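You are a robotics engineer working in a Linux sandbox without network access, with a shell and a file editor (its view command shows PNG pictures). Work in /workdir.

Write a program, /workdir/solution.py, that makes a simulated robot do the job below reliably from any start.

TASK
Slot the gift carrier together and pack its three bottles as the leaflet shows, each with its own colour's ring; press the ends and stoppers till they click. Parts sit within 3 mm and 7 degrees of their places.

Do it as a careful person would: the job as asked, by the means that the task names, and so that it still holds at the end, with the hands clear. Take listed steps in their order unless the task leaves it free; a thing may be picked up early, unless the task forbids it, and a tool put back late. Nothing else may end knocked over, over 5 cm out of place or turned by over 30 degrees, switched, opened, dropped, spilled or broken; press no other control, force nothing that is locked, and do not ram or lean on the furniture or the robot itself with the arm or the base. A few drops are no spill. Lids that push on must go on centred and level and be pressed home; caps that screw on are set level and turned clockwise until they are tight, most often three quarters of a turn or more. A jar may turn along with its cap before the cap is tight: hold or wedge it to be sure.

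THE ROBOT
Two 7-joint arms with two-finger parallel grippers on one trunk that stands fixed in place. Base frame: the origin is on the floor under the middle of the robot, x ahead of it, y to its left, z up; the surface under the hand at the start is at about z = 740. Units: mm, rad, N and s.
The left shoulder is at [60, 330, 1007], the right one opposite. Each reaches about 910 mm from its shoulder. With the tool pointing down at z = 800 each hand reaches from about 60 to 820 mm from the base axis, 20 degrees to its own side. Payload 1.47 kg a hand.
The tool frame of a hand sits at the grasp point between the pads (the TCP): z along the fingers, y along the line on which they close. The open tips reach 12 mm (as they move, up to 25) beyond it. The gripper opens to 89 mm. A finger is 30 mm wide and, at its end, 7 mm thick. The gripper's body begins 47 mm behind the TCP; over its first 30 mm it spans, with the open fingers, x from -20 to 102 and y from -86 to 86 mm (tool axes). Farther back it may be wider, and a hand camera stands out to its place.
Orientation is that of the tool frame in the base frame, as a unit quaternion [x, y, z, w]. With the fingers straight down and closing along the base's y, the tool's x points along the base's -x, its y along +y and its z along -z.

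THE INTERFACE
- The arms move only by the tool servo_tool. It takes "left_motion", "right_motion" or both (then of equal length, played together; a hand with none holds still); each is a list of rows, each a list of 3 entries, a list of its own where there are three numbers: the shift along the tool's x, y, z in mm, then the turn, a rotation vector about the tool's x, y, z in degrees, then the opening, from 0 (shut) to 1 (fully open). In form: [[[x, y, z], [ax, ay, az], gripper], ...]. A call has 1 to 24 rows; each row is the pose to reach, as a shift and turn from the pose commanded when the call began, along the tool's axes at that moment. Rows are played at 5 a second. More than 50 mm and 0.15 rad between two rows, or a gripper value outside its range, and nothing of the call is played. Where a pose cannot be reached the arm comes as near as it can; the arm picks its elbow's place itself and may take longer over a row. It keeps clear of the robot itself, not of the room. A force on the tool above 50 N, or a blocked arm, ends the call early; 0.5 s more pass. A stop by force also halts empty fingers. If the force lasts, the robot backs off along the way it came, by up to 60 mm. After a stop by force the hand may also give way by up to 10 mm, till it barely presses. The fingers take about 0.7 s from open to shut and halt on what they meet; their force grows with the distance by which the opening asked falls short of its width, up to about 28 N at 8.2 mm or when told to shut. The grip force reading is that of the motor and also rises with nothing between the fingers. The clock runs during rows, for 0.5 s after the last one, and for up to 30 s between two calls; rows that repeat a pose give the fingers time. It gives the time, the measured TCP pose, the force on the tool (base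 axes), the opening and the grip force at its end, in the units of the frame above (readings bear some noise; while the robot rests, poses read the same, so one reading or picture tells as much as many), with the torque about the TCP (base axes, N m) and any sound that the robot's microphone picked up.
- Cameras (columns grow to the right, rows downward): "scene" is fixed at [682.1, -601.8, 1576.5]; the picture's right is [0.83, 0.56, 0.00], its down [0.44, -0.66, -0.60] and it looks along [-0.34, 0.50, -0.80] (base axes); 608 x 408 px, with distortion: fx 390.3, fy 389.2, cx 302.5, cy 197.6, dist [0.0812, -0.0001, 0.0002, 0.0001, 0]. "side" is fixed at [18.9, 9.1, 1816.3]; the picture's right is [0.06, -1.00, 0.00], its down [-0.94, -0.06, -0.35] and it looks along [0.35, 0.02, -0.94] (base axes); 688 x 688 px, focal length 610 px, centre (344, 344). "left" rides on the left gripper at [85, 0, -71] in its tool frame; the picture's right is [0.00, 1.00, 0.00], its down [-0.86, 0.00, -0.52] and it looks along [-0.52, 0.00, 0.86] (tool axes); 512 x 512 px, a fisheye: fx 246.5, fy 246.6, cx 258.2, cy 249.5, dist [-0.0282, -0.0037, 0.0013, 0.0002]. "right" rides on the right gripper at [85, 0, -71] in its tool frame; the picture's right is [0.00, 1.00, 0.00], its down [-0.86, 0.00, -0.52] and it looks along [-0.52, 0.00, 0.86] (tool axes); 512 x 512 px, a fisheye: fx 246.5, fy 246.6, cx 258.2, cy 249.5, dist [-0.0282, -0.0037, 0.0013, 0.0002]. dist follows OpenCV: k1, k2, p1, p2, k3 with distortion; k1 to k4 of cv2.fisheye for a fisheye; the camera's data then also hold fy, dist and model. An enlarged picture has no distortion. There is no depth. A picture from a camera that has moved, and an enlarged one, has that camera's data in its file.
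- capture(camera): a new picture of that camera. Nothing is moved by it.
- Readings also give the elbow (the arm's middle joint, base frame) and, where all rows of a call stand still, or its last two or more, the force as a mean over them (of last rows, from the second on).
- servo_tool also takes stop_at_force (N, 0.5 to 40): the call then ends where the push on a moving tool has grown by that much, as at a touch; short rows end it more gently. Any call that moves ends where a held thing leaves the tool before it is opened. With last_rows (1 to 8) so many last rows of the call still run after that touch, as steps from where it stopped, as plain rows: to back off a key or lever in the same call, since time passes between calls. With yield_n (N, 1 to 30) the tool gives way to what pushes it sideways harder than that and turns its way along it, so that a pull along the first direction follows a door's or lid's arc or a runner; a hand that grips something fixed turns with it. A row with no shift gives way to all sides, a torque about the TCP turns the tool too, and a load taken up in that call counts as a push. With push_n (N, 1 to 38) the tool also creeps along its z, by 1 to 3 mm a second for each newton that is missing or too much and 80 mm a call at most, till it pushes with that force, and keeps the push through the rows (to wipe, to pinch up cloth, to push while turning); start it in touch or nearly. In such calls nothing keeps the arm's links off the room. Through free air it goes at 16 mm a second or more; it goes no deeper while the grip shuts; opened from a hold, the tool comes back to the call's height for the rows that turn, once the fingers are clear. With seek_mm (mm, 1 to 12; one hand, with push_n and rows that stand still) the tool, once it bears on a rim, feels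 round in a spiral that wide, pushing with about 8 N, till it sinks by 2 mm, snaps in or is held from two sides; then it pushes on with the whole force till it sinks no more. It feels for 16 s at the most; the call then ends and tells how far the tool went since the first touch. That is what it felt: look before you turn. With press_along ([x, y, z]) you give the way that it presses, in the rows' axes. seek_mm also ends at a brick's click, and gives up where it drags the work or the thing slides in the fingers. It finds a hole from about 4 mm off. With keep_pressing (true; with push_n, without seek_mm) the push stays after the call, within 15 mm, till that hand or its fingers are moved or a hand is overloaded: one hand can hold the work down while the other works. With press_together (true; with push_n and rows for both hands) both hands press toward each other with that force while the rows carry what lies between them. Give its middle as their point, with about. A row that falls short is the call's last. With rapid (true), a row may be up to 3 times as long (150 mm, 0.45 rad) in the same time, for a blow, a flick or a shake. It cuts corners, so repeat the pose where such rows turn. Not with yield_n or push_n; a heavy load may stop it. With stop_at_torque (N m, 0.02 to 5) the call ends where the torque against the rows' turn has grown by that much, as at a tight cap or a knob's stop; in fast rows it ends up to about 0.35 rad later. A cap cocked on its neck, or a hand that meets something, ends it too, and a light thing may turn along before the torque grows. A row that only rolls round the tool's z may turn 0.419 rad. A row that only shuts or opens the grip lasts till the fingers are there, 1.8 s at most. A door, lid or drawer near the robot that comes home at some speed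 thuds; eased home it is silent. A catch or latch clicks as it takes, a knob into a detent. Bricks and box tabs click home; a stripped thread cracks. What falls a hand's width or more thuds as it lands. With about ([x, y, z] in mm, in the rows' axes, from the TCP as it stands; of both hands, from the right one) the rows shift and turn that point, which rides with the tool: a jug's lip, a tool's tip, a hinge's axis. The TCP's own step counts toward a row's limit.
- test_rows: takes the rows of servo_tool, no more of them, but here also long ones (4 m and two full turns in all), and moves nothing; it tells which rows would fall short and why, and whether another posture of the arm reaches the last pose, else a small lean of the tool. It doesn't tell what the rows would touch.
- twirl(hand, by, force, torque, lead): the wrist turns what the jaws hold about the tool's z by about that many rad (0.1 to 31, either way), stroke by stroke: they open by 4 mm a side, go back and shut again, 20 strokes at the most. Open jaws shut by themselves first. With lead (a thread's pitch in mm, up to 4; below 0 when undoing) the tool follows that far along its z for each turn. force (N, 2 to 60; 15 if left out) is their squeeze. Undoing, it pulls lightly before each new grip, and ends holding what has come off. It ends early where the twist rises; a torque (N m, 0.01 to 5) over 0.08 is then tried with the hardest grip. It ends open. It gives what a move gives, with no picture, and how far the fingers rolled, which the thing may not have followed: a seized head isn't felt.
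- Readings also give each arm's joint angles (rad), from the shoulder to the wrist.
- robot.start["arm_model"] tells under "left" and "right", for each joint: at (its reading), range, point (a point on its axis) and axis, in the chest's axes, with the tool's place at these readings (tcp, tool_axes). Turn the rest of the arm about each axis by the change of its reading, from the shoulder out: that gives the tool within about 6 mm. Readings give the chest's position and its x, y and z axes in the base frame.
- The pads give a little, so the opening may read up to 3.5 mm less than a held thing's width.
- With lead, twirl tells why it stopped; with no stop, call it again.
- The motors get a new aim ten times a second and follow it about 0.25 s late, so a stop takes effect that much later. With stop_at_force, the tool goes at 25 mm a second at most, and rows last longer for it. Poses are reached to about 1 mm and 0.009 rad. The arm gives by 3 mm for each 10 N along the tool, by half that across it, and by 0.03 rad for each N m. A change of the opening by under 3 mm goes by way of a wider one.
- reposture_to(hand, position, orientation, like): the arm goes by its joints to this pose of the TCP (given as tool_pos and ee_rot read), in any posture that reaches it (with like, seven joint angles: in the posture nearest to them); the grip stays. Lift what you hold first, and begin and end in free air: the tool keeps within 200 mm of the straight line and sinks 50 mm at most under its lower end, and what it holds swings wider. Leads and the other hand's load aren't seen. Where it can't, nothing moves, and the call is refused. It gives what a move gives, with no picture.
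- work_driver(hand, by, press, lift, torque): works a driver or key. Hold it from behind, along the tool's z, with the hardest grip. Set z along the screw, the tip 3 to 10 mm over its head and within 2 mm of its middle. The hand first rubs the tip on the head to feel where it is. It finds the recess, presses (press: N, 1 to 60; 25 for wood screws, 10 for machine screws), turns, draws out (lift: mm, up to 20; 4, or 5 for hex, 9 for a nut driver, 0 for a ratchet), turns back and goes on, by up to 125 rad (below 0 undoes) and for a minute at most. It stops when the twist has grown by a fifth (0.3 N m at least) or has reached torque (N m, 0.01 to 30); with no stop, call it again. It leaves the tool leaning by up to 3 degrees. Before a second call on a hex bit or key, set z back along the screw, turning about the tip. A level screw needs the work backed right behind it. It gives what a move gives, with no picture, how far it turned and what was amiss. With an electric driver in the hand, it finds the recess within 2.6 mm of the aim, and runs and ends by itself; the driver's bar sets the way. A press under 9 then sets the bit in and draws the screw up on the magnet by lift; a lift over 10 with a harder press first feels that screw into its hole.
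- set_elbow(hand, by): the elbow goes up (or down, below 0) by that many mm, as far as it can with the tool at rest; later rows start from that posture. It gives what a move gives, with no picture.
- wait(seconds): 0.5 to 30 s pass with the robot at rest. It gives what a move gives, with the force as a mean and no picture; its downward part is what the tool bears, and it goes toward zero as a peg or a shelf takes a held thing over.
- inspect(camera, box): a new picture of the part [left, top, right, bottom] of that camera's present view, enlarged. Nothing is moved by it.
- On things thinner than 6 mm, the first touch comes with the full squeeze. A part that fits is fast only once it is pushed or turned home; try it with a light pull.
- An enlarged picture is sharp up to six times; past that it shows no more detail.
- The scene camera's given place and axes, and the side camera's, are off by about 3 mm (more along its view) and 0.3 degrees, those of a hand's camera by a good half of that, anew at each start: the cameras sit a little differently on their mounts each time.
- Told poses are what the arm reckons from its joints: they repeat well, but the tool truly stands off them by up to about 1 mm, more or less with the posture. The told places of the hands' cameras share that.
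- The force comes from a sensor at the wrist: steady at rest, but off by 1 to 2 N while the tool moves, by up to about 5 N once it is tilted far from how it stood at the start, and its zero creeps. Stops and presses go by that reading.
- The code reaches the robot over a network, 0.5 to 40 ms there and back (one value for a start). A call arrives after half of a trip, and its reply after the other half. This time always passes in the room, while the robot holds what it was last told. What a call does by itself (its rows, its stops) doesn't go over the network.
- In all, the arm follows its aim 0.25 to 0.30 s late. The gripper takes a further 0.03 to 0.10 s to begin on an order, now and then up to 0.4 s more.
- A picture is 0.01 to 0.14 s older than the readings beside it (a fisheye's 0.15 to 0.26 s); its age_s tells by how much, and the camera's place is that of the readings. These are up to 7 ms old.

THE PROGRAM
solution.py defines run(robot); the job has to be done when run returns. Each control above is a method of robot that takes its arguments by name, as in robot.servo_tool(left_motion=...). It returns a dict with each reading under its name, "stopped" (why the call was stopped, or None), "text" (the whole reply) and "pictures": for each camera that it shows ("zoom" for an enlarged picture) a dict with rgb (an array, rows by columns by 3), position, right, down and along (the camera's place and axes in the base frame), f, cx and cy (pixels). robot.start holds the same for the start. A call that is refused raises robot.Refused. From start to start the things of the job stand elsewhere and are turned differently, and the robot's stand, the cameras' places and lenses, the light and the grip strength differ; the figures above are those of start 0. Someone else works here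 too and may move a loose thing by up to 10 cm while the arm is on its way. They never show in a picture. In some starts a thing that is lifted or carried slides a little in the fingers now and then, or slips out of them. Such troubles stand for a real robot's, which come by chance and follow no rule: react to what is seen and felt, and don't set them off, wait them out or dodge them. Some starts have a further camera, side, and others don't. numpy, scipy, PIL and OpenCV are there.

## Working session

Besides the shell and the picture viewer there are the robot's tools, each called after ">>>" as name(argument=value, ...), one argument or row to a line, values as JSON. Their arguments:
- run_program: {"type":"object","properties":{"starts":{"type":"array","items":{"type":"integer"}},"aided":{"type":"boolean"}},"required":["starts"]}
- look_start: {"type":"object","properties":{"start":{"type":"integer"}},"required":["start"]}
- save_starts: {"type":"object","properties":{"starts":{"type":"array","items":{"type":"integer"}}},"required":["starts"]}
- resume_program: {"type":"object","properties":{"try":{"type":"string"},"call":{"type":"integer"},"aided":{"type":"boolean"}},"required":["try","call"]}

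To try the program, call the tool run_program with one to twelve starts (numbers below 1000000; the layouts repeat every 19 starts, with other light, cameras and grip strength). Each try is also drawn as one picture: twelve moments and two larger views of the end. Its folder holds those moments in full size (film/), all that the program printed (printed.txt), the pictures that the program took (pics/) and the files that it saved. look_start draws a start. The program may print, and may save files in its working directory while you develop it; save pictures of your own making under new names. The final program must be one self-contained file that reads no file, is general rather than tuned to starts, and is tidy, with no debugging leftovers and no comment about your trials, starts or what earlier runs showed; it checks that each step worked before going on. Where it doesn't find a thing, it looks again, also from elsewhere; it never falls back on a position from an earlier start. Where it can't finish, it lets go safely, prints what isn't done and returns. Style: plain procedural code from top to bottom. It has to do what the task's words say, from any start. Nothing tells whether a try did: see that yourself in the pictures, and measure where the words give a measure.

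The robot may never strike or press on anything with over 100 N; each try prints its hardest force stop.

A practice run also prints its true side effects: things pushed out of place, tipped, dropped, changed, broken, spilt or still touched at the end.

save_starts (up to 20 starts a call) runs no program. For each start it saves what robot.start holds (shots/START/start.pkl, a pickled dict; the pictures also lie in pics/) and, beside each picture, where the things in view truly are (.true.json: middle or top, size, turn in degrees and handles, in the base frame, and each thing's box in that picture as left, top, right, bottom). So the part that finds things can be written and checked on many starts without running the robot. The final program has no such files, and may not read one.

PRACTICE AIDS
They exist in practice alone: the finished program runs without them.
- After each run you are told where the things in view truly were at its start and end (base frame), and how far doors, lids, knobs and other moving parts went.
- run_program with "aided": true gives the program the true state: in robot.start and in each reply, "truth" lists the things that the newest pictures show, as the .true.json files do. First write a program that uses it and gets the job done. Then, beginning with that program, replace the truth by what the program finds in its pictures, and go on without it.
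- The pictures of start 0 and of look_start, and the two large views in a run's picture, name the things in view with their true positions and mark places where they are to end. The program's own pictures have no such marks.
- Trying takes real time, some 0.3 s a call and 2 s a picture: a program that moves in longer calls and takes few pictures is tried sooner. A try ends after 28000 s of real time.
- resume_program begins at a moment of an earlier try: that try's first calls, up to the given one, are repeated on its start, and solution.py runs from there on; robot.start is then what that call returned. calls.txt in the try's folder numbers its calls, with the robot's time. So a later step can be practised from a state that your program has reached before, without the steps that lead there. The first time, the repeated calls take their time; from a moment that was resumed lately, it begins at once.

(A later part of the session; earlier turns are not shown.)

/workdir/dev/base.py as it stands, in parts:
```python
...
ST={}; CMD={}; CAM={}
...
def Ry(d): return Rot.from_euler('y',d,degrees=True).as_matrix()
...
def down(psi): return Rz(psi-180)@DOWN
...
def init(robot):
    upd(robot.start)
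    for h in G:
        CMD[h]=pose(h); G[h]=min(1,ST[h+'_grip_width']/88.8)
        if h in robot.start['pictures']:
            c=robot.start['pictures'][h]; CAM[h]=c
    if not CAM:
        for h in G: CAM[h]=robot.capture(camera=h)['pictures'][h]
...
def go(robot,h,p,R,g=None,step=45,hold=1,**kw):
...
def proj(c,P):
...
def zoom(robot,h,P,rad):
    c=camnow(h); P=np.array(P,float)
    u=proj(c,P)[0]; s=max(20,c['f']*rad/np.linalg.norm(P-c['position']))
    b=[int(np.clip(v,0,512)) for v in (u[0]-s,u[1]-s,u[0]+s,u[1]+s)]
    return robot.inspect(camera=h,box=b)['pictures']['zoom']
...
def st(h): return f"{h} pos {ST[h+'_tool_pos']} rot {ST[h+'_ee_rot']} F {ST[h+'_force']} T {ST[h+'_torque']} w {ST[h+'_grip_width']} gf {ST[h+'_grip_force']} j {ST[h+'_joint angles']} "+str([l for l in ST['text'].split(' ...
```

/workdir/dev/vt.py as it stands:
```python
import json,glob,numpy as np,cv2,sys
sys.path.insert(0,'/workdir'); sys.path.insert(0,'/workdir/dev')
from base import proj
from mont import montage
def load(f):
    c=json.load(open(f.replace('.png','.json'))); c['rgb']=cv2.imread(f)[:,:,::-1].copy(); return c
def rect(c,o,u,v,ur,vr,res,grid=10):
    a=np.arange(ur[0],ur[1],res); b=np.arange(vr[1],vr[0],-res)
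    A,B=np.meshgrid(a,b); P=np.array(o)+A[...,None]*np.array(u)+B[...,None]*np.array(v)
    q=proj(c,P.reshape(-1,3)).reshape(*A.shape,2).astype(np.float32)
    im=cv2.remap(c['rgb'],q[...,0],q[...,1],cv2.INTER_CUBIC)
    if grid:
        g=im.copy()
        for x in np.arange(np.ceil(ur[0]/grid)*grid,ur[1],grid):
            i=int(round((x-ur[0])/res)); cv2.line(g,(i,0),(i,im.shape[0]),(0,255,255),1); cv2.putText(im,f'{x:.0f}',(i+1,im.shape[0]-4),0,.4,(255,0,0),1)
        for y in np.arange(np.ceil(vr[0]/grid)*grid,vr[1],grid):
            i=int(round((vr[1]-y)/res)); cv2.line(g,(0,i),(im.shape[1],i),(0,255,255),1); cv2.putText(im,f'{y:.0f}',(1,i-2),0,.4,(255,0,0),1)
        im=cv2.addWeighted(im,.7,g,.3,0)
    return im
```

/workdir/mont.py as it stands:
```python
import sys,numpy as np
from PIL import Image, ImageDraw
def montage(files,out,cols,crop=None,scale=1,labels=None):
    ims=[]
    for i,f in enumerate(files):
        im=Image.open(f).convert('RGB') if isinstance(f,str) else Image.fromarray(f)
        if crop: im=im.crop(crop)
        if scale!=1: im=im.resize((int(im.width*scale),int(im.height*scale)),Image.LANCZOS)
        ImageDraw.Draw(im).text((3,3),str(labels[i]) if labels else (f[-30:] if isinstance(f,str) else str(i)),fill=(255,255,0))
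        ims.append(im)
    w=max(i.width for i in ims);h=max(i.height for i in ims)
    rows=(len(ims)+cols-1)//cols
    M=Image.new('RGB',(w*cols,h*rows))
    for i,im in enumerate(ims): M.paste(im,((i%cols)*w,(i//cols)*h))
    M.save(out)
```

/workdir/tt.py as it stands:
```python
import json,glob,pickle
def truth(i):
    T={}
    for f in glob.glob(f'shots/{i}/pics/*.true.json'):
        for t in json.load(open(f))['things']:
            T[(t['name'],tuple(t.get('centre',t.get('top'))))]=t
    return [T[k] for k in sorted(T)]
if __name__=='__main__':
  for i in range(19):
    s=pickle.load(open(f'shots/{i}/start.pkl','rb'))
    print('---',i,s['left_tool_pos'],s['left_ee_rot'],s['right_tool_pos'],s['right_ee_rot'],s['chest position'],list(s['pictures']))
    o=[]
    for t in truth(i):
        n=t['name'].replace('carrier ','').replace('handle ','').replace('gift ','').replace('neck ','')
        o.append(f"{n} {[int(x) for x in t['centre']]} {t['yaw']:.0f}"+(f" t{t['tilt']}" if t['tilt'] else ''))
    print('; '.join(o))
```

View /workdir/v/a.png

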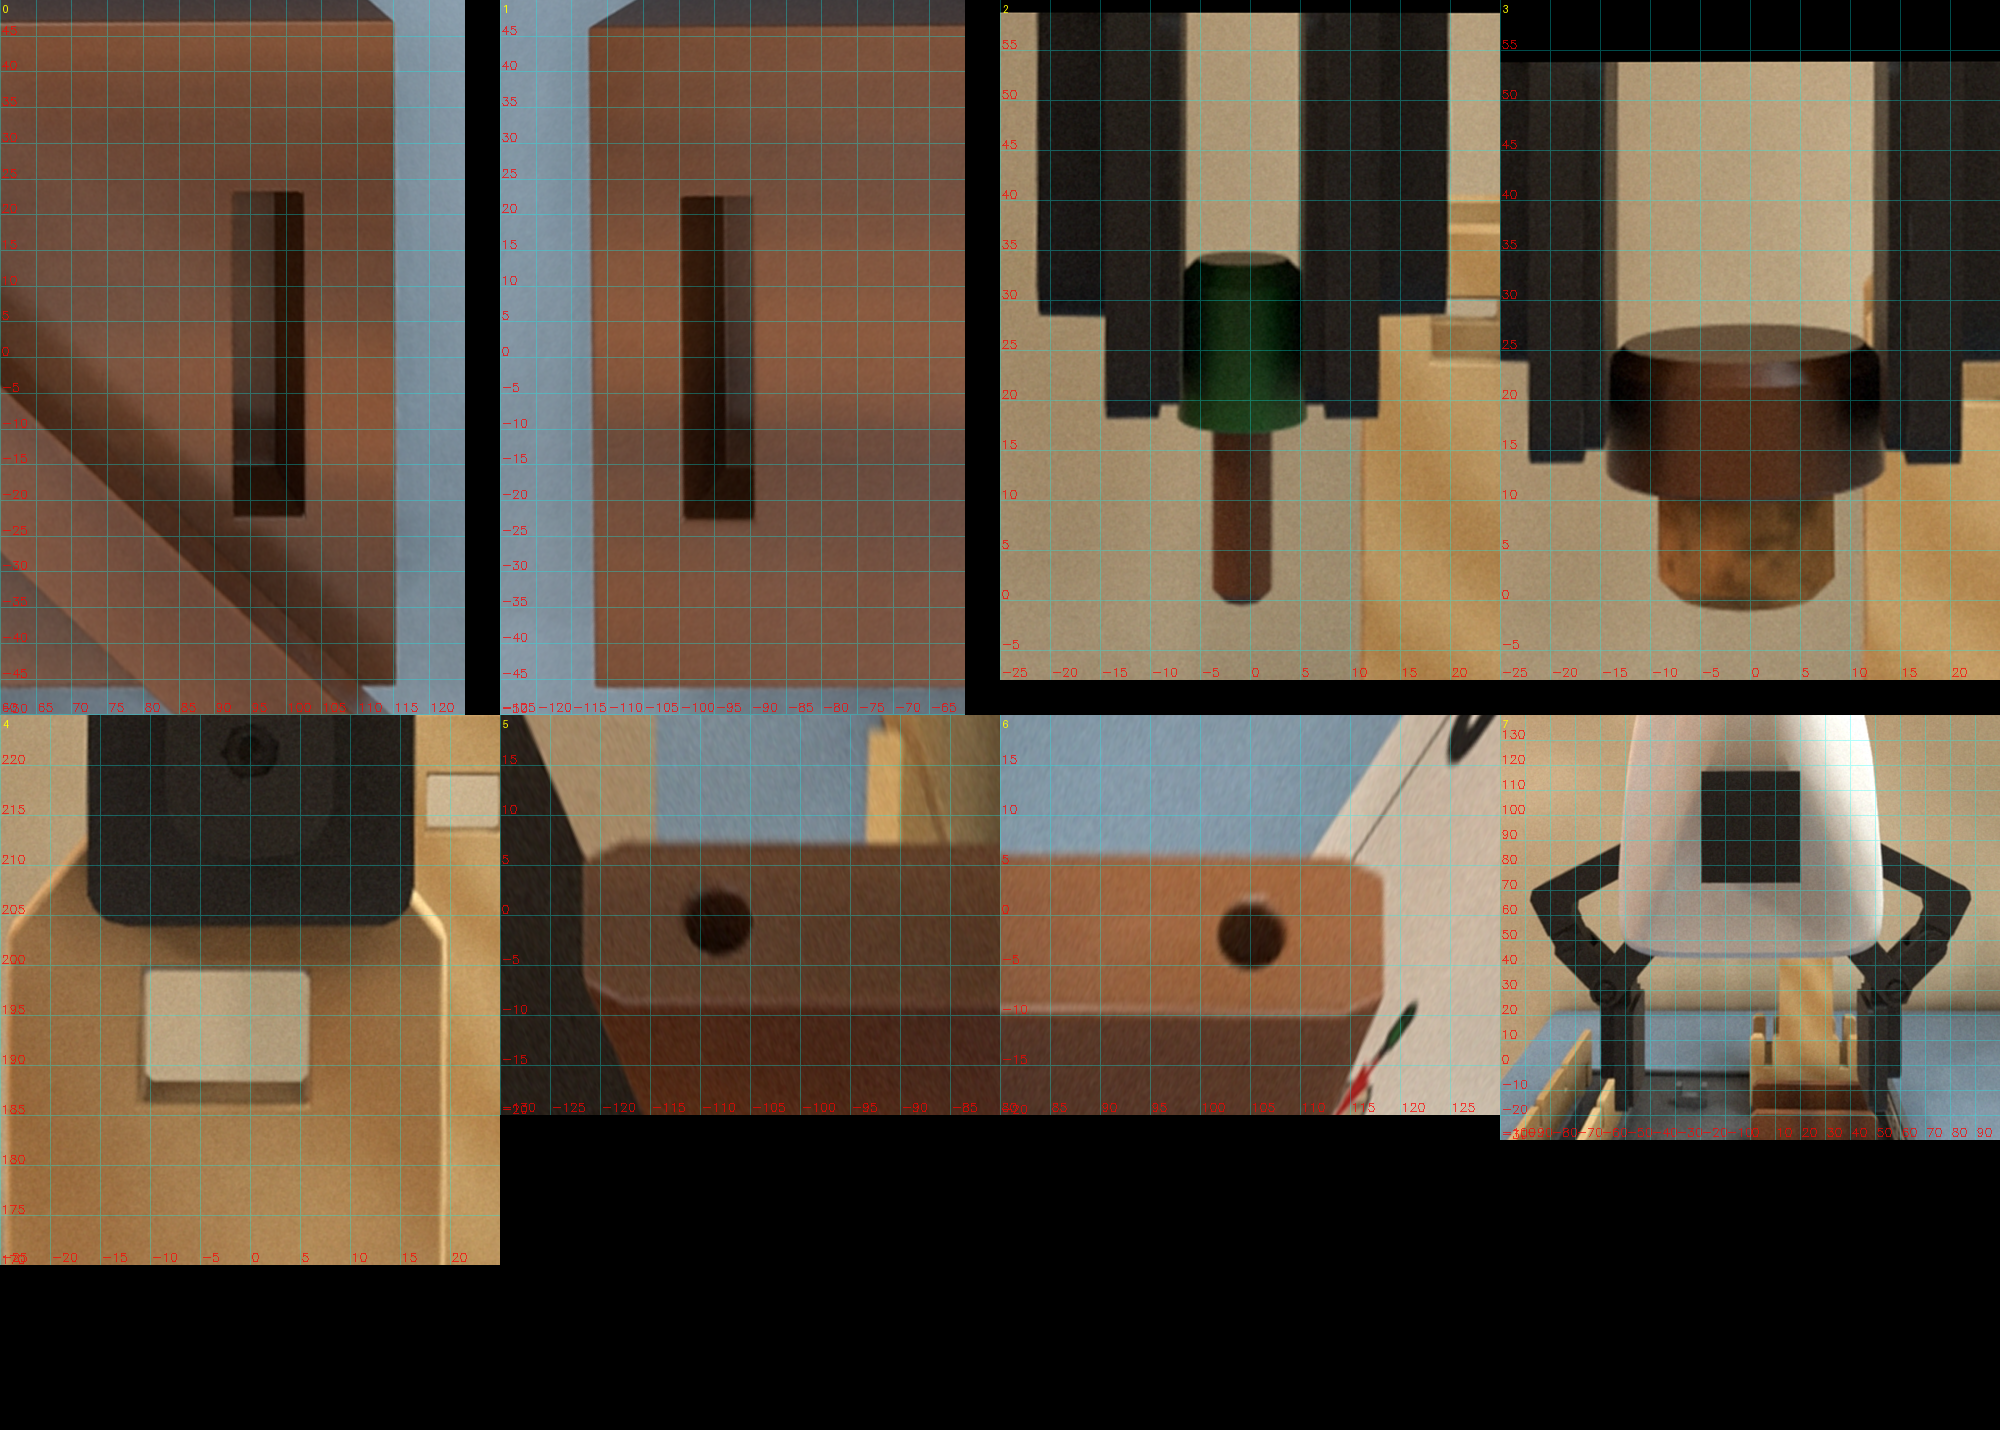

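View /workdir/v/b.png

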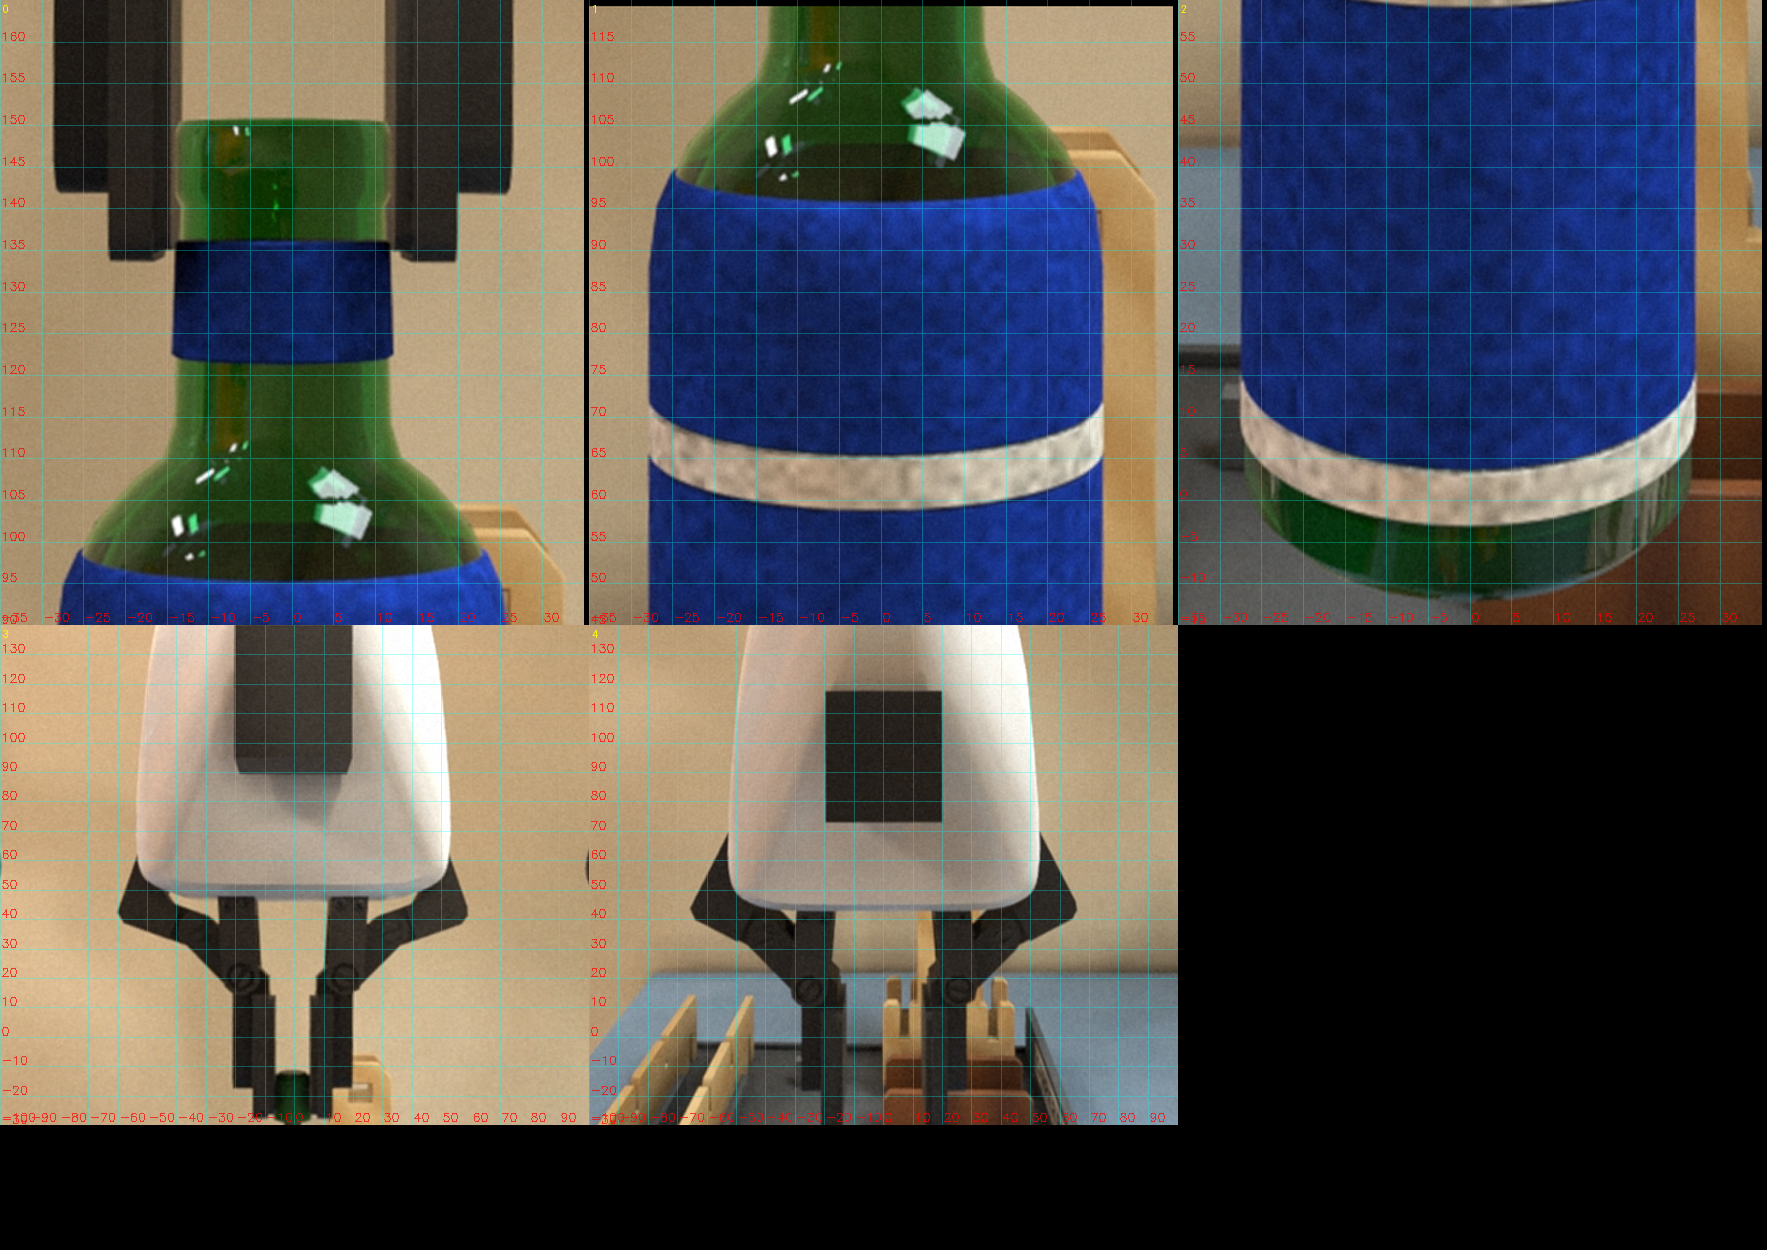

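```bash
cd /workdir
python3 -c "
import sys; sys.path.insert(0,'dev')
from vt import *
from scipy.optimize import least_squares
c=load('runs/003_start1/pics/001_zoom.png')
def C(p):
    x,y,a,t,w,h=p; u=np.array([-np.sin(a),np.cos(a),0]); v=np.array([np.cos(a)*np.cos(t),np.sin(a)*np.cos(t),np.sin(t)]); o=np.array([x,y,741])
    return np.array([o+u*w/2+v*h,o-u*w/2+v*h,o-u*w/2,o+u*w/2])
r=least_squares(lambda p:(proj(c,C(p))-[(20,150),(663,156),(581,523),(61,521)]).ravel(),[750,0,0,1,400,300]);print(r.x,r.fun,C(r.x))
"
cat > dev/e1.py <<'E'
LOG=open('log.txt','w')
def log(*a): print(*a,file=LOG,flush=True)
def run(robot):
    init(robot); t=time.time()
    RS=Ry(-31.1)@down(0)
    for h,s in (('left',1),('right',-1)):
        p,R=CMD[h]; go(robot,h,[p[0],p[1],1110],R,hold=0)
        go(robot,h,[380,s*400,1110],R,hold=0)
    for h,s in (('left',1),('right',-1)):
        go(robot,h,[380,s*400,1110],down(0),hold=0)
        for x,y in ((400,380),(660,380),(660,120),(400,120)):
            go(robot,h,np.array([x,s*y,1210])-RS@[85,0,-71],RS)
            log(st(h),ST[h+'_elbow'])
            robot.capture(camera=h)
            robot.inspect(camera=h,box=[116,110,396,390])
        go(robot,h,[380,s*400,1110],RS,hold=0)
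    robot.capture(camera='scene')
    log(time.time()-t)
E
cat dev/base.py dev/e1.py > solution.py
```

```text
[ 7.40446433e+02  2.97286494e+00 -1.02865979e-01  1.02976405e+00
  4.22477900e+02  3.00455936e+02] [-0.4551316   0.58685387 -0.25416222 -0.59224478  0.31190231  1.04080999
  0.56583867 -1.03420395] [[ 916.06061546  197.20565386  998.54406614]
 [ 872.67861419 -223.03901012  998.54406614]
 [ 718.75543193 -207.14946705  741.        ]
 [ 762.13743321  213.09519693  741.        ]]
```

>>> run_program(
  starts=[19,20,21,22,23,24,25,26,27,28],
  aided=true,
)

```text
start 19: the program ran to its end; ended at 41 s after 35 calls; force stops 0; side effects: none; picture: runs/007_start19/film.png
truly, at the start (base frame, mm): carrier floor middle [338.0, 82.0, 748.0], turned -81.0 degrees; carrier side middle [279.0, 368.0, 771.0], turned -92.0 degrees; carrier divider middle [477.0, 365.0, 772.0], turned -92.0 degrees; handle peg middle [528.0, 80.0, 757.0], turned 109.0 degrees; carrier side middle [324.0, 366.0, 771.0], turned -92.0 degrees; carrier divider middle [476.0, 320.0, 772.0], turned -92.0 degrees; handle peg middle [230.0, 145.0, 757.0], turned 160.0 degrees; handle bar middle [365.0, 64.0, 762.0], turned 56.0 degrees; red gift bottle middle [383.0, -297.0, 821.0], turned -130.0 degrees; red neck ring middle [381.0, -430.0, 746.0], turned -171.0 degrees; yellow gift bottle middle [480.0, -315.0, 821.0], turned -90.0 degrees; yellow neck ring middle [385.0, -155.0, 752.0], turned -90.0 degrees; blue gift bottle middle [480.0, -155.0, 821.0], turned -90.0 degrees; blue neck ring middle [601.0, -311.0, 746.0], turned 39.0 degrees; carrier end middle [480.0, 461.0, 853.0], turned -92.0 degrees; carrier end middle [479.0, 413.0, 853.0], turned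 -92.0 degrees
truly, at the end (base frame, mm): carrier floor middle [338.0, 82.0, 748.0], turned -81.0 degrees; carrier side middle [279.0, 368.0, 771.0], turned -92.0 degrees; carrier divider middle [477.0, 365.0, 772.0], turned -92.0 degrees; handle peg middle [528.0, 80.0, 757.0], turned 109.0 degrees; carrier side middle [324.0, 366.0, 771.0], turned -92.0 degrees; carrier divider middle [476.0, 320.0, 772.0], turned -92.0 degrees; handle peg middle [230.0, 145.0, 757.0], turned 160.0 degrees; handle bar middle [365.0, 64.0, 762.0], turned 56.0 degrees; red gift bottle middle [383.0, -297.0, 821.0], turned -130.0 degrees; red neck ring middle [381.0, -430.0, 746.0], turned -171.0 degrees; yellow gift bottle middle [480.0, -315.0, 821.0], turned -90.0 degrees; yellow neck ring middle [385.0, -155.0, 752.0], turned -90.0 degrees; blue gift bottle middle [480.0, -155.0, 821.0], turned -90.0 degrees; blue neck ring middle [601.0, -311.0, 746.0], turned 39.0 degrees; carrier end middle [480.0, 461.0, 853.0], turned -92.0 degrees; carrier end middle [479.0, 413.0, 853.0], turned -92.0 degrees

start 20: the program ran to its end; ended at 37 s after 35 calls; force stops 0; side effects: none; picture: runs/007_start20/film.png
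truly, at the start (base frame, mm): carrier floor middle [548.0, 107.0, 748.0], turned -86.0 degrees; carrier side middle [427.0, 395.0, 771.0], turned -90.0 degrees; carrier divider middle [625.0, 399.0, 772.0], turned -90.0 degrees; handle peg middle [381.0, 391.0, 757.0], turned -132.0 degrees; carrier side middle [472.0, 395.0, 771.0], turned -90.0 degrees; carrier divider middle [625.0, 353.0, 772.0], turned -90.0 degrees; handle peg middle [747.0, 342.0, 757.0], turned 79.0 degrees; handle bar middle [504.0, 174.0, 762.0], turned -18.0 degrees; red gift bottle middle [669.0, 0.0, 815.0], turned -24.0 degrees; red neck ring middle [528.0, -182.0, 752.0], turned -149.0 degrees; yellow gift bottle middle [624.0, -233.0, 821.0], turned 68.0 degrees; yellow neck ring middle [507.0, -84.0, 752.0], turned -179.0 degrees; blue gift bottle middle [613.0, -114.0, 821.0], turned -180.0 degrees; blue neck ring middle [597.0, -386.0, 746.0], turned -40.0 degrees; carrier end middle [625.0, 495.0, 853.0], turned -90.0 degrees; carrier end middle [625.0, 447.0, 853.0], turned -90.0 degrees
truly, at the end (base frame, mm): carrier floor middle [548.0, 107.0, 748.0], turned -86.0 degrees; carrier side middle [427.0, 395.0, 771.0], turned -90.0 degrees; carrier divider middle [625.0, 399.0, 772.0], turned -90.0 degrees; handle peg middle [381.0, 391.0, 757.0], turned -132.0 degrees; carrier side middle [472.0, 395.0, 771.0], turned -90.0 degrees; carrier divider middle [625.0, 353.0, 772.0], turned -90.0 degrees; handle peg middle [747.0, 342.0, 757.0], turned 79.0 degrees; handle bar middle [504.0, 174.0, 762.0], turned -18.0 degrees; red gift bottle middle [669.0, 0.0, 815.0], turned -24.0 degrees; red neck ring middle [528.0, -182.0, 752.0], turned -149.0 degrees; yellow gift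 bottle middle [624.0, -233.0, 821.0], turned 68.0 degrees; yellow neck ring middle [507.0, -84.0, 752.0], turned -179.0 degrees; blue gift bottle middle [613.0, -114.0, 821.0], turned -180.0 degrees; blue neck ring middle [597.0, -386.0, 746.0], turned -40.0 degrees; carrier end middle [625.0, 495.0, 853.0], turned -90.0 degrees; carrier end middle [625.0, 447.0, 853.0], turned -90.0 degrees

start 21: the program ran to its end; ended at 38 s after 35 calls; force stops 0; side effects: none; picture: runs/007_start21/film.png
truly, at the start (base frame, mm): carrier floor middle [530.0, 31.0, 748.0], turned -89.0 degrees; carrier side middle [427.0, 295.0, 771.0], turned -90.0 degrees; carrier divider middle [625.0, 299.0, 772.0], turned -90.0 degrees; handle peg middle [363.0, 325.0, 757.0], turned 59.0 degrees; carrier side middle [472.0, 295.0, 771.0], turned -90.0 degrees; carrier divider middle [625.0, 253.0, 772.0], turned -90.0 degrees; handle peg middle [374.0, 236.0, 757.0], turned -75.0 degrees; handle bar middle [431.0, 19.0, 746.0], turned 78.0 degrees; red gift bottle middle [757.0, -314.0, 815.0], turned -55.0 degrees; red neck ring middle [493.0, -376.0, 752.0], turned 29.0 degrees; yellow gift bottle middle [625.0, -286.0, 821.0], turned -32.0 degrees; yellow neck ring middle [646.0, -376.0, 752.0], turned -131.0 degrees; blue gift bottle middle [639.0, 49.0, 815.0], turned 71.0 degrees; blue neck ring middle [619.0, -200.0, 752.0], turned -80.0 degrees; carrier end middle [625.0, 395.0, 853.0], turned -90.0 degrees; carrier end middle [625.0, 347.0, 853.0], turned -90.0 degrees
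truly, at the end (base frame, mm): carrier floor middle [530.0, 31.0, 748.0], turned -89.0 degrees; carrier side middle [427.0, 295.0, 771.0], turned -90.0 degrees; carrier divider middle [625.0, 299.0, 772.0], turned -90.0 degrees; handle peg middle [363.0, 325.0, 757.0], turned 59.0 degrees; carrier side middle [472.0, 295.0, 771.0], turned -90.0 degrees; carrier divider middle [625.0, 253.0, 772.0], turned -90.0 degrees; handle peg middle [374.0, 236.0, 757.0], turned -75.0 degrees; handle bar middle [431.0, 19.0, 746.0], turned 78.0 degrees; red gift bottle middle [757.0, -314.0, 815.0], turned -55.0 degrees; red neck ring middle [493.0, -376.0, 752.0], turned 29.0 degrees; yellow gift bottle middle [625.0, -286.0, 821.0], turned -32.0 degrees; yellow neck ring middle [646.0, -376.0, 752.0], turned -131.0 degrees; blue gift bottle middle [639.0, 49.0, 815.0], turned 71.0 degrees; blue neck ring middle [619.0, -200.0, 752.0], turned -80.0 degrees; carrier end middle [625.0, 395.0, 853.0], turned -90.0 degrees; carrier end middle [625.0, 347.0, 853.0], turned -90.0 degrees

start 22: the program ran to its end; ended at 36 s after 35 calls; force stops 0; side effects: none; picture: runs/007_start22/film.png
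truly, at the start (base frame, mm): carrier floor middle [590.0, 76.0, 748.0], turned -92.0 degrees; carrier side middle [480.0, 369.0, 771.0], turned -92.0 degrees; carrier divider middle [678.0, 368.0, 772.0], turned -92.0 degrees; handle peg middle [484.0, 164.0, 757.0], turned -7.0 degrees; carrier side middle [525.0, 368.0, 771.0], turned -92.0 degrees; carrier divider middle [677.0, 322.0, 772.0], turned -92.0 degrees; handle peg middle [869.0, 332.0, 757.0], turned -171.0 degrees; handle bar middle [575.0, 164.0, 762.0], turned -100.0 degrees; red gift bottle middle [808.0, -212.0, 815.0], turned 94.0 degrees; red neck ring middle [500.0, -278.0, 752.0], turned -53.0 degrees; yellow gift bottle middle [706.0, 4.0, 815.0], turned -21.0 degrees; yellow neck ring middle [725.0, 168.0, 746.0], turned 27.0 degrees; blue gift bottle middle [696.0, 82.0, 815.0], turned -89.0 degrees; blue neck ring middle [595.0, -209.0, 752.0], turned -84.0 degrees; carrier end middle [680.0, 464.0, 853.0], turned -92.0 degrees; carrier end middle [679.0, 416.0, 853.0], turned -92.0 degrees
truly, at the end (base frame, mm): carrier floor middle [590.0, 76.0, 748.0], turned -92.0 degrees; carrier side middle [480.0, 369.0, 771.0], turned -92.0 degrees; carrier divider middle [678.0, 368.0, 772.0], turned -92.0 degrees; handle peg middle [484.0, 164.0, 757.0], turned -7.0 degrees; carrier side middle [525.0, 368.0, 771.0], turned -92.0 degrees; carrier divider middle [677.0, 322.0, 772.0], turned -92.0 degrees; handle peg middle [869.0, 332.0, 757.0], turned -171.0 degrees; handle bar middle [575.0, 164.0, 762.0], turned -100.0 degrees; red gift bottle middle [808.0, -212.0, 815.0], turned 94.0 degrees; red neck ring middle [500.0, -278.0, 752.0], turned -53.0 degrees; yellow gift bottle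 middle [706.0, 4.0, 815.0], turned -21.0 degrees; yellow neck ring middle [725.0, 168.0, 746.0], turned 27.0 degrees; blue gift bottle middle [696.0, 82.0, 815.0], turned -89.0 degrees; blue neck ring middle [595.0, -209.0, 752.0], turned -84.0 degrees; carrier end middle [680.0, 464.0, 853.0], turned -92.0 degrees; carrier end middle [679.0, 416.0, 853.0], turned -92.0 degrees

start 23: the program ran to its end; ended at 38 s after 35 calls; force stops 0; side effects: none; picture: runs/007_start23/film.png
truly, at the start (base frame, mm): carrier floor middle [438.0, 67.0, 748.0], turned -91.0 degrees; carrier side middle [327.0, 345.0, 771.0], turned -90.0 degrees; carrier divider middle [525.0, 349.0, 772.0], turned -90.0 degrees; handle peg middle [273.0, 451.0, 757.0], turned 22.0 degrees; carrier side middle [372.0, 345.0, 771.0], turned -90.0 degrees; carrier divider middle [525.0, 303.0, 772.0], turned -90.0 degrees; handle peg middle [338.0, 152.0, 757.0], turned -95.0 degrees; handle bar middle [372.0, 191.0, 746.0], turned -179.0 degrees; red gift bottle middle [323.0, 80.0, 815.0], turned -57.0 degrees; red neck ring middle [303.0, -2.0, 746.0], turned 8.0 degrees; yellow gift bottle middle [513.0, -221.0, 821.0], turned 164.0 degrees; yellow neck ring middle [340.0, -434.0, 746.0], turned -27.0 degrees; blue gift bottle middle [412.0, -210.0, 821.0], turned 180.0 degrees; blue neck ring middle [581.0, -45.0, 746.0], turned 105.0 degrees; carrier end middle [525.0, 445.0, 853.0], turned -90.0 degrees; carrier end middle [525.0, 397.0, 853.0], turned -90.0 degrees
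truly, at the end (base frame, mm): carrier floor middle [438.0, 67.0, 748.0], turned -91.0 degrees; carrier side middle [327.0, 345.0, 771.0], turned -90.0 degrees; carrier divider middle [525.0, 349.0, 772.0], turned -90.0 degrees; handle peg middle [273.0, 451.0, 757.0], turned 22.0 degrees; carrier side middle [372.0, 345.0, 771.0], turned -90.0 degrees; carrier divider middle [525.0, 303.0, 772.0], turned -90.0 degrees; handle peg middle [338.0, 152.0, 757.0], turned -95.0 degrees; handle bar middle [372.0, 191.0, 746.0], turned -179.0 degrees; red gift bottle middle [323.0, 80.0, 815.0], turned -57.0 degrees; red neck ring middle [303.0, -2.0, 746.0], turned 8.0 degrees; yellow gift bottle middle [513.0, -221.0, 821.0], turned 164.0 degrees; yellow neck ring middle [340.0, -434.0, 746.0], turned -27.0 degrees; blue gift bottle middle [412.0, -210.0, 821.0], turned 180.0 degrees; blue neck ring middle [581.0, -45.0, 746.0], turned 105.0 degrees; carrier end middle [525.0, 445.0, 853.0], turned -90.0 degrees; carrier end middle [525.0, 397.0, 853.0], turned -90.0 degrees

start 24: the program ran to its end; ended at 36 s after 35 calls; force stops 0; side effects: none; picture: runs/007_start24/film.png
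truly, at the start (base frame, mm): carrier floor middle [492.0, 0.0, 748.0], turned 117.0 degrees; carrier side middle [427.0, 295.0, 771.0], turned -90.0 degrees; carrier divider middle [625.0, 299.0, 772.0], turned -90.0 degrees; handle peg middle [368.0, 184.0, 757.0], turned 3.0 degrees; carrier side middle [472.0, 295.0, 771.0], turned -90.0 degrees; carrier divider middle [625.0, 253.0, 772.0], turned -90.0 degrees; handle peg middle [620.0, 13.0, 757.0], turned 136.0 degrees; handle bar middle [527.0, 295.0, 762.0], turned -90.0 degrees; red gift bottle middle [617.0, -280.0, 821.0], turned -89.0 degrees; red neck ring middle [489.0, -369.0, 752.0], turned 144.0 degrees; yellow gift bottle middle [618.0, -360.0, 821.0], turned -89.0 degrees; yellow neck ring middle [648.0, -93.0, 746.0], turned 129.0 degrees; blue gift bottle middle [504.0, -205.0, 821.0], turned -45.0 degrees; blue neck ring middle [752.0, -242.0, 746.0], turned -58.0 degrees; carrier end middle [625.0, 395.0, 853.0], turned -90.0 degrees; carrier end middle [625.0, 347.0, 853.0], turned -90.0 degrees
truly, at the end (base frame, mm): carrier floor middle [492.0, 0.0, 748.0], turned 117.0 degrees; carrier side middle [427.0, 295.0, 771.0], turned -90.0 degrees; carrier divider middle [625.0, 299.0, 772.0], turned -90.0 degrees; handle peg middle [368.0, 184.0, 757.0], turned 3.0 degrees; carrier side middle [472.0, 295.0, 771.0], turned -90.0 degrees; carrier divider middle [625.0, 253.0, 772.0], turned -90.0 degrees; handle peg middle [620.0, 13.0, 757.0], turned 136.0 degrees; handle bar middle [527.0, 295.0, 762.0], turned -90.0 degrees; red gift bottle middle [617.0, -280.0, 821.0], turned -89.0 degrees; red neck ring middle [489.0, -369.0, 752.0], turned 144.0 degrees; yellow gift bottle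 middle [618.0, -360.0, 821.0], turned -89.0 degrees; yellow neck ring middle [648.0, -93.0, 746.0], turned 129.0 degrees; blue gift bottle middle [504.0, -205.0, 821.0], turned -45.0 degrees; blue neck ring middle [752.0, -242.0, 746.0], turned -58.0 degrees; carrier end middle [625.0, 395.0, 853.0], turned -90.0 degrees; carrier end middle [625.0, 347.0, 853.0], turned -90.0 degrees

start 25: the program ran to its end; ended at 39 s after 35 calls; force stops 0; side effects: none; picture: runs/007_start25/film.png
truly, at the start (base frame, mm): carrier floor middle [595.0, -95.0, 748.0], turned -90.0 degrees; carrier side middle [477.0, 195.0, 771.0], turned -90.0 degrees; carrier divider middle [675.0, 199.0, 772.0], turned -90.0 degrees; handle peg middle [717.0, -129.0, 757.0], turned -73.0 degrees; carrier side middle [522.0, 195.0, 771.0], turned -90.0 degrees; carrier divider middle [675.0, 153.0, 772.0], turned -90.0 degrees; handle peg middle [440.0, -83.0, 757.0], turned 124.0 degrees; handle bar middle [516.0, -52.0, 746.0], turned 73.0 degrees; red gift bottle middle [571.0, -328.0, 821.0], turned -98.0 degrees; red neck ring middle [559.0, -564.0, 746.0], turned 75.0 degrees; yellow gift bottle middle [680.0, -465.0, 821.0], turned -90.0 degrees; yellow neck ring middle [706.0, -213.0, 746.0], turned 150.0 degrees; blue gift bottle middle [680.0, -305.0, 821.0], turned -90.0 degrees; blue neck ring middle [463.0, -203.0, 746.0], turned 62.0 degrees; carrier end middle [675.0, 295.0, 853.0], turned -90.0 degrees; carrier end middle [675.0, 247.0, 853.0], turned -90.0 degrees
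truly, at the end (base frame, mm): carrier floor middle [595.0, -95.0, 748.0], turned -90.0 degrees; carrier side middle [477.0, 195.0, 771.0], turned -90.0 degrees; carrier divider middle [675.0, 199.0, 772.0], turned -90.0 degrees; handle peg middle [717.0, -129.0, 757.0], turned -73.0 degrees; carrier side middle [522.0, 195.0, 771.0], turned -90.0 degrees; carrier divider middle [675.0, 153.0, 772.0], turned -90.0 degrees; handle peg middle [440.0, -83.0, 757.0], turned 124.0 degrees; handle bar middle [516.0, -52.0, 746.0], turned 73.0 degrees; red gift bottle middle [571.0, -328.0, 821.0], turned -98.0 degrees; red neck ring middle [559.0, -564.0, 746.0], turned 75.0 degrees; yellow gift bottle middle [680.0, -465.0, 821.0], turned -90.0 degrees; yellow neck ring middle [706.0, -213.0, 746.0], turned 150.0 degrees; blue gift bottle middle [680.0, -305.0, 821.0], turned -90.0 degrees; blue neck ring middle [463.0, -203.0, 746.0], turned 62.0 degrees; carrier end middle [675.0, 295.0, 853.0], turned -90.0 degrees; carrier end middle [675.0, 247.0, 853.0], turned -90.0 degrees

start 26: the program ran to its end; ended at 37 s after 35 calls; force stops 0; side effects: none; picture: runs/007_start26/film.png
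truly, at the start (base frame, mm): carrier floor middle [627.0, 15.0, 748.0], turned -90.0 degrees; carrier side middle [472.0, 317.0, 771.0], turned -97.0 degrees; carrier divider middle [669.0, 296.0, 772.0], turned -97.0 degrees; handle peg middle [601.0, -127.0, 757.0], turned -133.0 degrees; carrier side middle [517.0, 311.0, 771.0], turned -97.0 degrees; carrier divider middle [663.0, 250.0, 772.0], turned -97.0 degrees; handle peg middle [718.0, 5.0, 757.0], turned -23.0 degrees; handle bar middle [608.0, 77.0, 762.0], turned -3.0 degrees; red gift bottle middle [518.0, -14.0, 815.0], turned 116.0 degrees; red neck ring middle [566.0, -462.0, 746.0], turned -105.0 degrees; yellow gift bottle middle [680.0, -365.0, 821.0], turned -90.0 degrees; yellow neck ring middle [728.0, -444.0, 746.0], turned 179.0 degrees; blue gift bottle middle [664.0, -245.0, 821.0], turned 42.0 degrees; blue neck ring middle [467.0, -108.0, 746.0], turned 121.0 degrees; carrier end middle [681.0, 391.0, 853.0], turned -97.0 degrees; carrier end middle [675.0, 343.0, 853.0], turned -97.0 degrees
truly, at the end (base frame, mm): carrier floor middle [627.0, 15.0, 748.0], turned -90.0 degrees; carrier side middle [472.0, 317.0, 771.0], turned -97.0 degrees; carrier divider middle [669.0, 296.0, 772.0], turned -97.0 degrees; handle peg middle [601.0, -127.0, 757.0], turned -133.0 degrees; carrier side middle [517.0, 311.0, 771.0], turned -97.0 degrees; carrier divider middle [663.0, 250.0, 772.0], turned -97.0 degrees; handle peg middle [718.0, 5.0, 757.0], turned -23.0 degrees; handle bar middle [608.0, 77.0, 762.0], turned -3.0 degrees; red gift bottle middle [518.0, -14.0, 815.0], turned 116.0 degrees; red neck ring middle [566.0, -462.0, 746.0], turned -105.0 degrees; yellow gift bottle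 middle [680.0, -365.0, 821.0], turned -90.0 degrees; yellow neck ring middle [728.0, -444.0, 746.0], turned 179.0 degrees; blue gift bottle middle [664.0, -245.0, 821.0], turned 42.0 degrees; blue neck ring middle [467.0, -108.0, 746.0], turned 121.0 degrees; carrier end middle [681.0, 391.0, 853.0], turned -97.0 degrees; carrier end middle [675.0, 343.0, 853.0], turned -97.0 degrees

start 27: the program ran to its end; ended at 39 s after 35 calls; force stops 0; side effects: none; picture: runs/007_start27/film.png
truly, at the start (base frame, mm): carrier floor middle [537.0, 32.0, 748.0], turned -173.0 degrees; carrier side middle [378.0, 318.0, 771.0], turned -93.0 degrees; carrier divider middle [576.0, 311.0, 772.0], turned -93.0 degrees; handle peg middle [491.0, 295.0, 763.0], turned 47.0 degrees; carrier side middle [423.0, 315.0, 771.0], turned -93.0 degrees; carrier divider middle [573.0, 265.0, 772.0], turned -93.0 degrees; handle peg middle [591.0, 124.0, 757.0], turned 113.0 degrees; handle bar middle [334.0, 369.0, 748.0], turned -92.0 degrees; red gift bottle middle [716.0, -341.0, 815.0], turned 32.0 degrees; red neck ring middle [465.0, -431.0, 746.0], turned -97.0 degrees; yellow gift bottle middle [600.0, -313.0, 821.0], turned -113.0 degrees; yellow neck ring middle [566.0, -229.0, 752.0], turned -19.0 degrees; blue gift bottle middle [580.0, -155.0, 821.0], turned -90.0 degrees; blue neck ring middle [436.0, -225.0, 752.0], turned -130.0 degrees; carrier end middle [581.0, 407.0, 853.0], turned -93.0 degrees; carrier end middle [578.0, 359.0, 853.0], turned -93.0 degrees
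truly, at the end (base frame, mm): carrier floor middle [537.0, 32.0, 748.0], turned -173.0 degrees; carrier side middle [378.0, 318.0, 771.0], turned -93.0 degrees; carrier divider middle [576.0, 311.0, 772.0], turned -93.0 degrees; handle peg middle [491.0, 295.0, 763.0], turned 47.0 degrees; carrier side middle [423.0, 315.0, 771.0], turned -93.0 degrees; carrier divider middle [573.0, 265.0, 772.0], turned -93.0 degrees; handle peg middle [591.0, 124.0, 757.0], turned 113.0 degrees; handle bar middle [334.0, 369.0, 748.0], turned -92.0 degrees; red gift bottle middle [716.0, -341.0, 815.0], turned 32.0 degrees; red neck ring middle [465.0, -431.0, 746.0], turned -97.0 degrees; yellow gift bottle middle [600.0, -313.0, 821.0], turned -113.0 degrees; yellow neck ring middle [566.0, -229.0, 752.0], turned -19.0 degrees; blue gift bottle middle [580.0, -155.0, 821.0], turned -90.0 degrees; blue neck ring middle [436.0, -225.0, 752.0], turned -130.0 degrees; carrier end middle [581.0, 407.0, 853.0], turned -93.0 degrees; carrier end middle [578.0, 359.0, 853.0], turned -93.0 degrees

start 28: the program ran to its end; ended at 37 s after 35 calls; force stops 0; side effects: none; picture: runs/007_start28/film.png
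truly, at the start (base frame, mm): carrier floor middle [392.0, -123.0, 748.0], turned -175.0 degrees; carrier side middle [327.0, 245.0, 771.0], turned -90.0 degrees; carrier divider middle [525.0, 249.0, 772.0], turned -90.0 degrees; handle peg middle [564.0, -44.0, 757.0], turned 159.0 degrees; carrier side middle [372.0, 245.0, 771.0], turned -90.0 degrees; carrier divider middle [525.0, 203.0, 772.0], turned -90.0 degrees; handle peg middle [569.0, -6.0, 757.0], turned -91.0 degrees; handle bar middle [580.0, 413.0, 746.0], turned -21.0 degrees; red gift bottle middle [530.0, -335.0, 821.0], turned -90.0 degrees; red neck ring middle [426.0, -491.0, 746.0], turned 144.0 degrees; yellow gift bottle middle [530.0, -415.0, 821.0], turned -90.0 degrees; yellow neck ring middle [461.0, -359.0, 752.0], turned 77.0 degrees; blue gift bottle middle [530.0, -255.0, 821.0], turned -90.0 degrees; blue neck ring middle [658.0, -351.0, 746.0], turned -101.0 degrees; carrier end middle [525.0, 345.0, 853.0], turned -90.0 degrees; carrier end middle [525.0, 297.0, 853.0], turned -90.0 degrees
truly, at the end (base frame, mm): carrier floor middle [392.0, -123.0, 748.0], turned -175.0 degrees; carrier side middle [327.0, 245.0, 771.0], turned -90.0 degrees; carrier divider middle [525.0, 249.0, 772.0], turned -90.0 degrees; handle peg middle [564.0, -44.0, 757.0], turned 159.0 degrees; carrier side middle [372.0, 245.0, 771.0], turned -90.0 degrees; carrier divider middle [525.0, 203.0, 772.0], turned -90.0 degrees; handle peg middle [569.0, -6.0, 757.0], turned -91.0 degrees; handle bar middle [580.0, 413.0, 746.0], turned -21.0 degrees; red gift bottle middle [530.0, -335.0, 821.0], turned -90.0 degrees; red neck ring middle [426.0, -491.0, 746.0], turned 144.0 degrees; yellow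 gift bottle middle [530.0, -415.0, 821.0], turned -90.0 degrees; yellow neck ring middle [461.0, -359.0, 752.0], turned 77.0 degrees; blue gift bottle middle [530.0, -255.0, 821.0], turned -90.0 degrees; blue neck ring middle [658.0, -351.0, 746.0], turned -101.0 degrees; carrier end middle [525.0, 345.0, 853.0], turned -90.0 degrees; carrier end middle [525.0, 297.0, 853.0], turned -90.0 degrees
```

```bash
cd /workdir; ls runs; d=$(ls -d runs/*start22); cut -c1-250 $d/log.txt | sed 's/rot \[[^]]*\]//;s/F \[.*gf//'; python3 -c "
from mont import *
import glob
montage(sorted(glob.glob('$d/pics/*zoom.png')),'v/a.png',4,None,.9)"
```

```text
002_start1
003_start1
004_start0
005_start0
006_start0
007_start19
007_start20
007_start21
007_start22
007_start23
007_start24
007_start25
007_start26
007_start27
007_start28
left pos [364.3, 379.8, 1105.0]   0.0 j [0.061, -1.058, -0.185, 2.606, -0.14, 1.045, -0.035] ['clock: 12.5'] [-168.9, 354.0, 1195.9]
left pos [624.5, 379.9, 1105.1]   0.1 j [0.201, -0.098, -0.293, 1.96, 0.037, 0.738, -0.115] ['clock: 14.7'] [83.9, 340.9, 1304.0]
left pos [624.0, 119.5, 1105.2]   0.0 j [0.389, 0.049, 0.03, 1.782, -0.288, 0.829, 0.564] ['clock: 16.7'] [121.0, 303.0, 1296.9]
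left pos [364.4, 119.9, 1105.4]   0.0 j [0.55, -0.714, 0.187, 2.419, -0.262, 1.021, 0.812] ['clock: 18.8'] [-75.0, 400.9, 1262.1]
right pos [362.9, -379.2, 1105.9]   0.1 j [0.223, -1.094, -0.272, 2.601, -0.291, 1.077, 0.099] ['clock: 28.1'] [-167.9, -395.9, 1186.0]
right pos [623.5, -380.4, 1104.8]   0.0 j [0.466, -0.115, -0.545, 1.967, -0.023, 0.733, -0.075] ['clock: 30.1'] [82.1, -349.0, 1303.0]
right pos [623.5, -119.7, 1105.3]   0.1 j [0.62, 0.047, -0.206, 1.785, -0.279, 0.826, 0.56] ['clock: 32.1'] [119.0, -301.1, 1297.1]
right pos [363.5, -119.8, 1104.9]   0.0 j [0.757, -0.696, 0.044, 2.41, -0.405, 1.065, 0.932] ['clock: 34.1'] [-48.9, -430.1, 1265.0]
49.594682693481445
```

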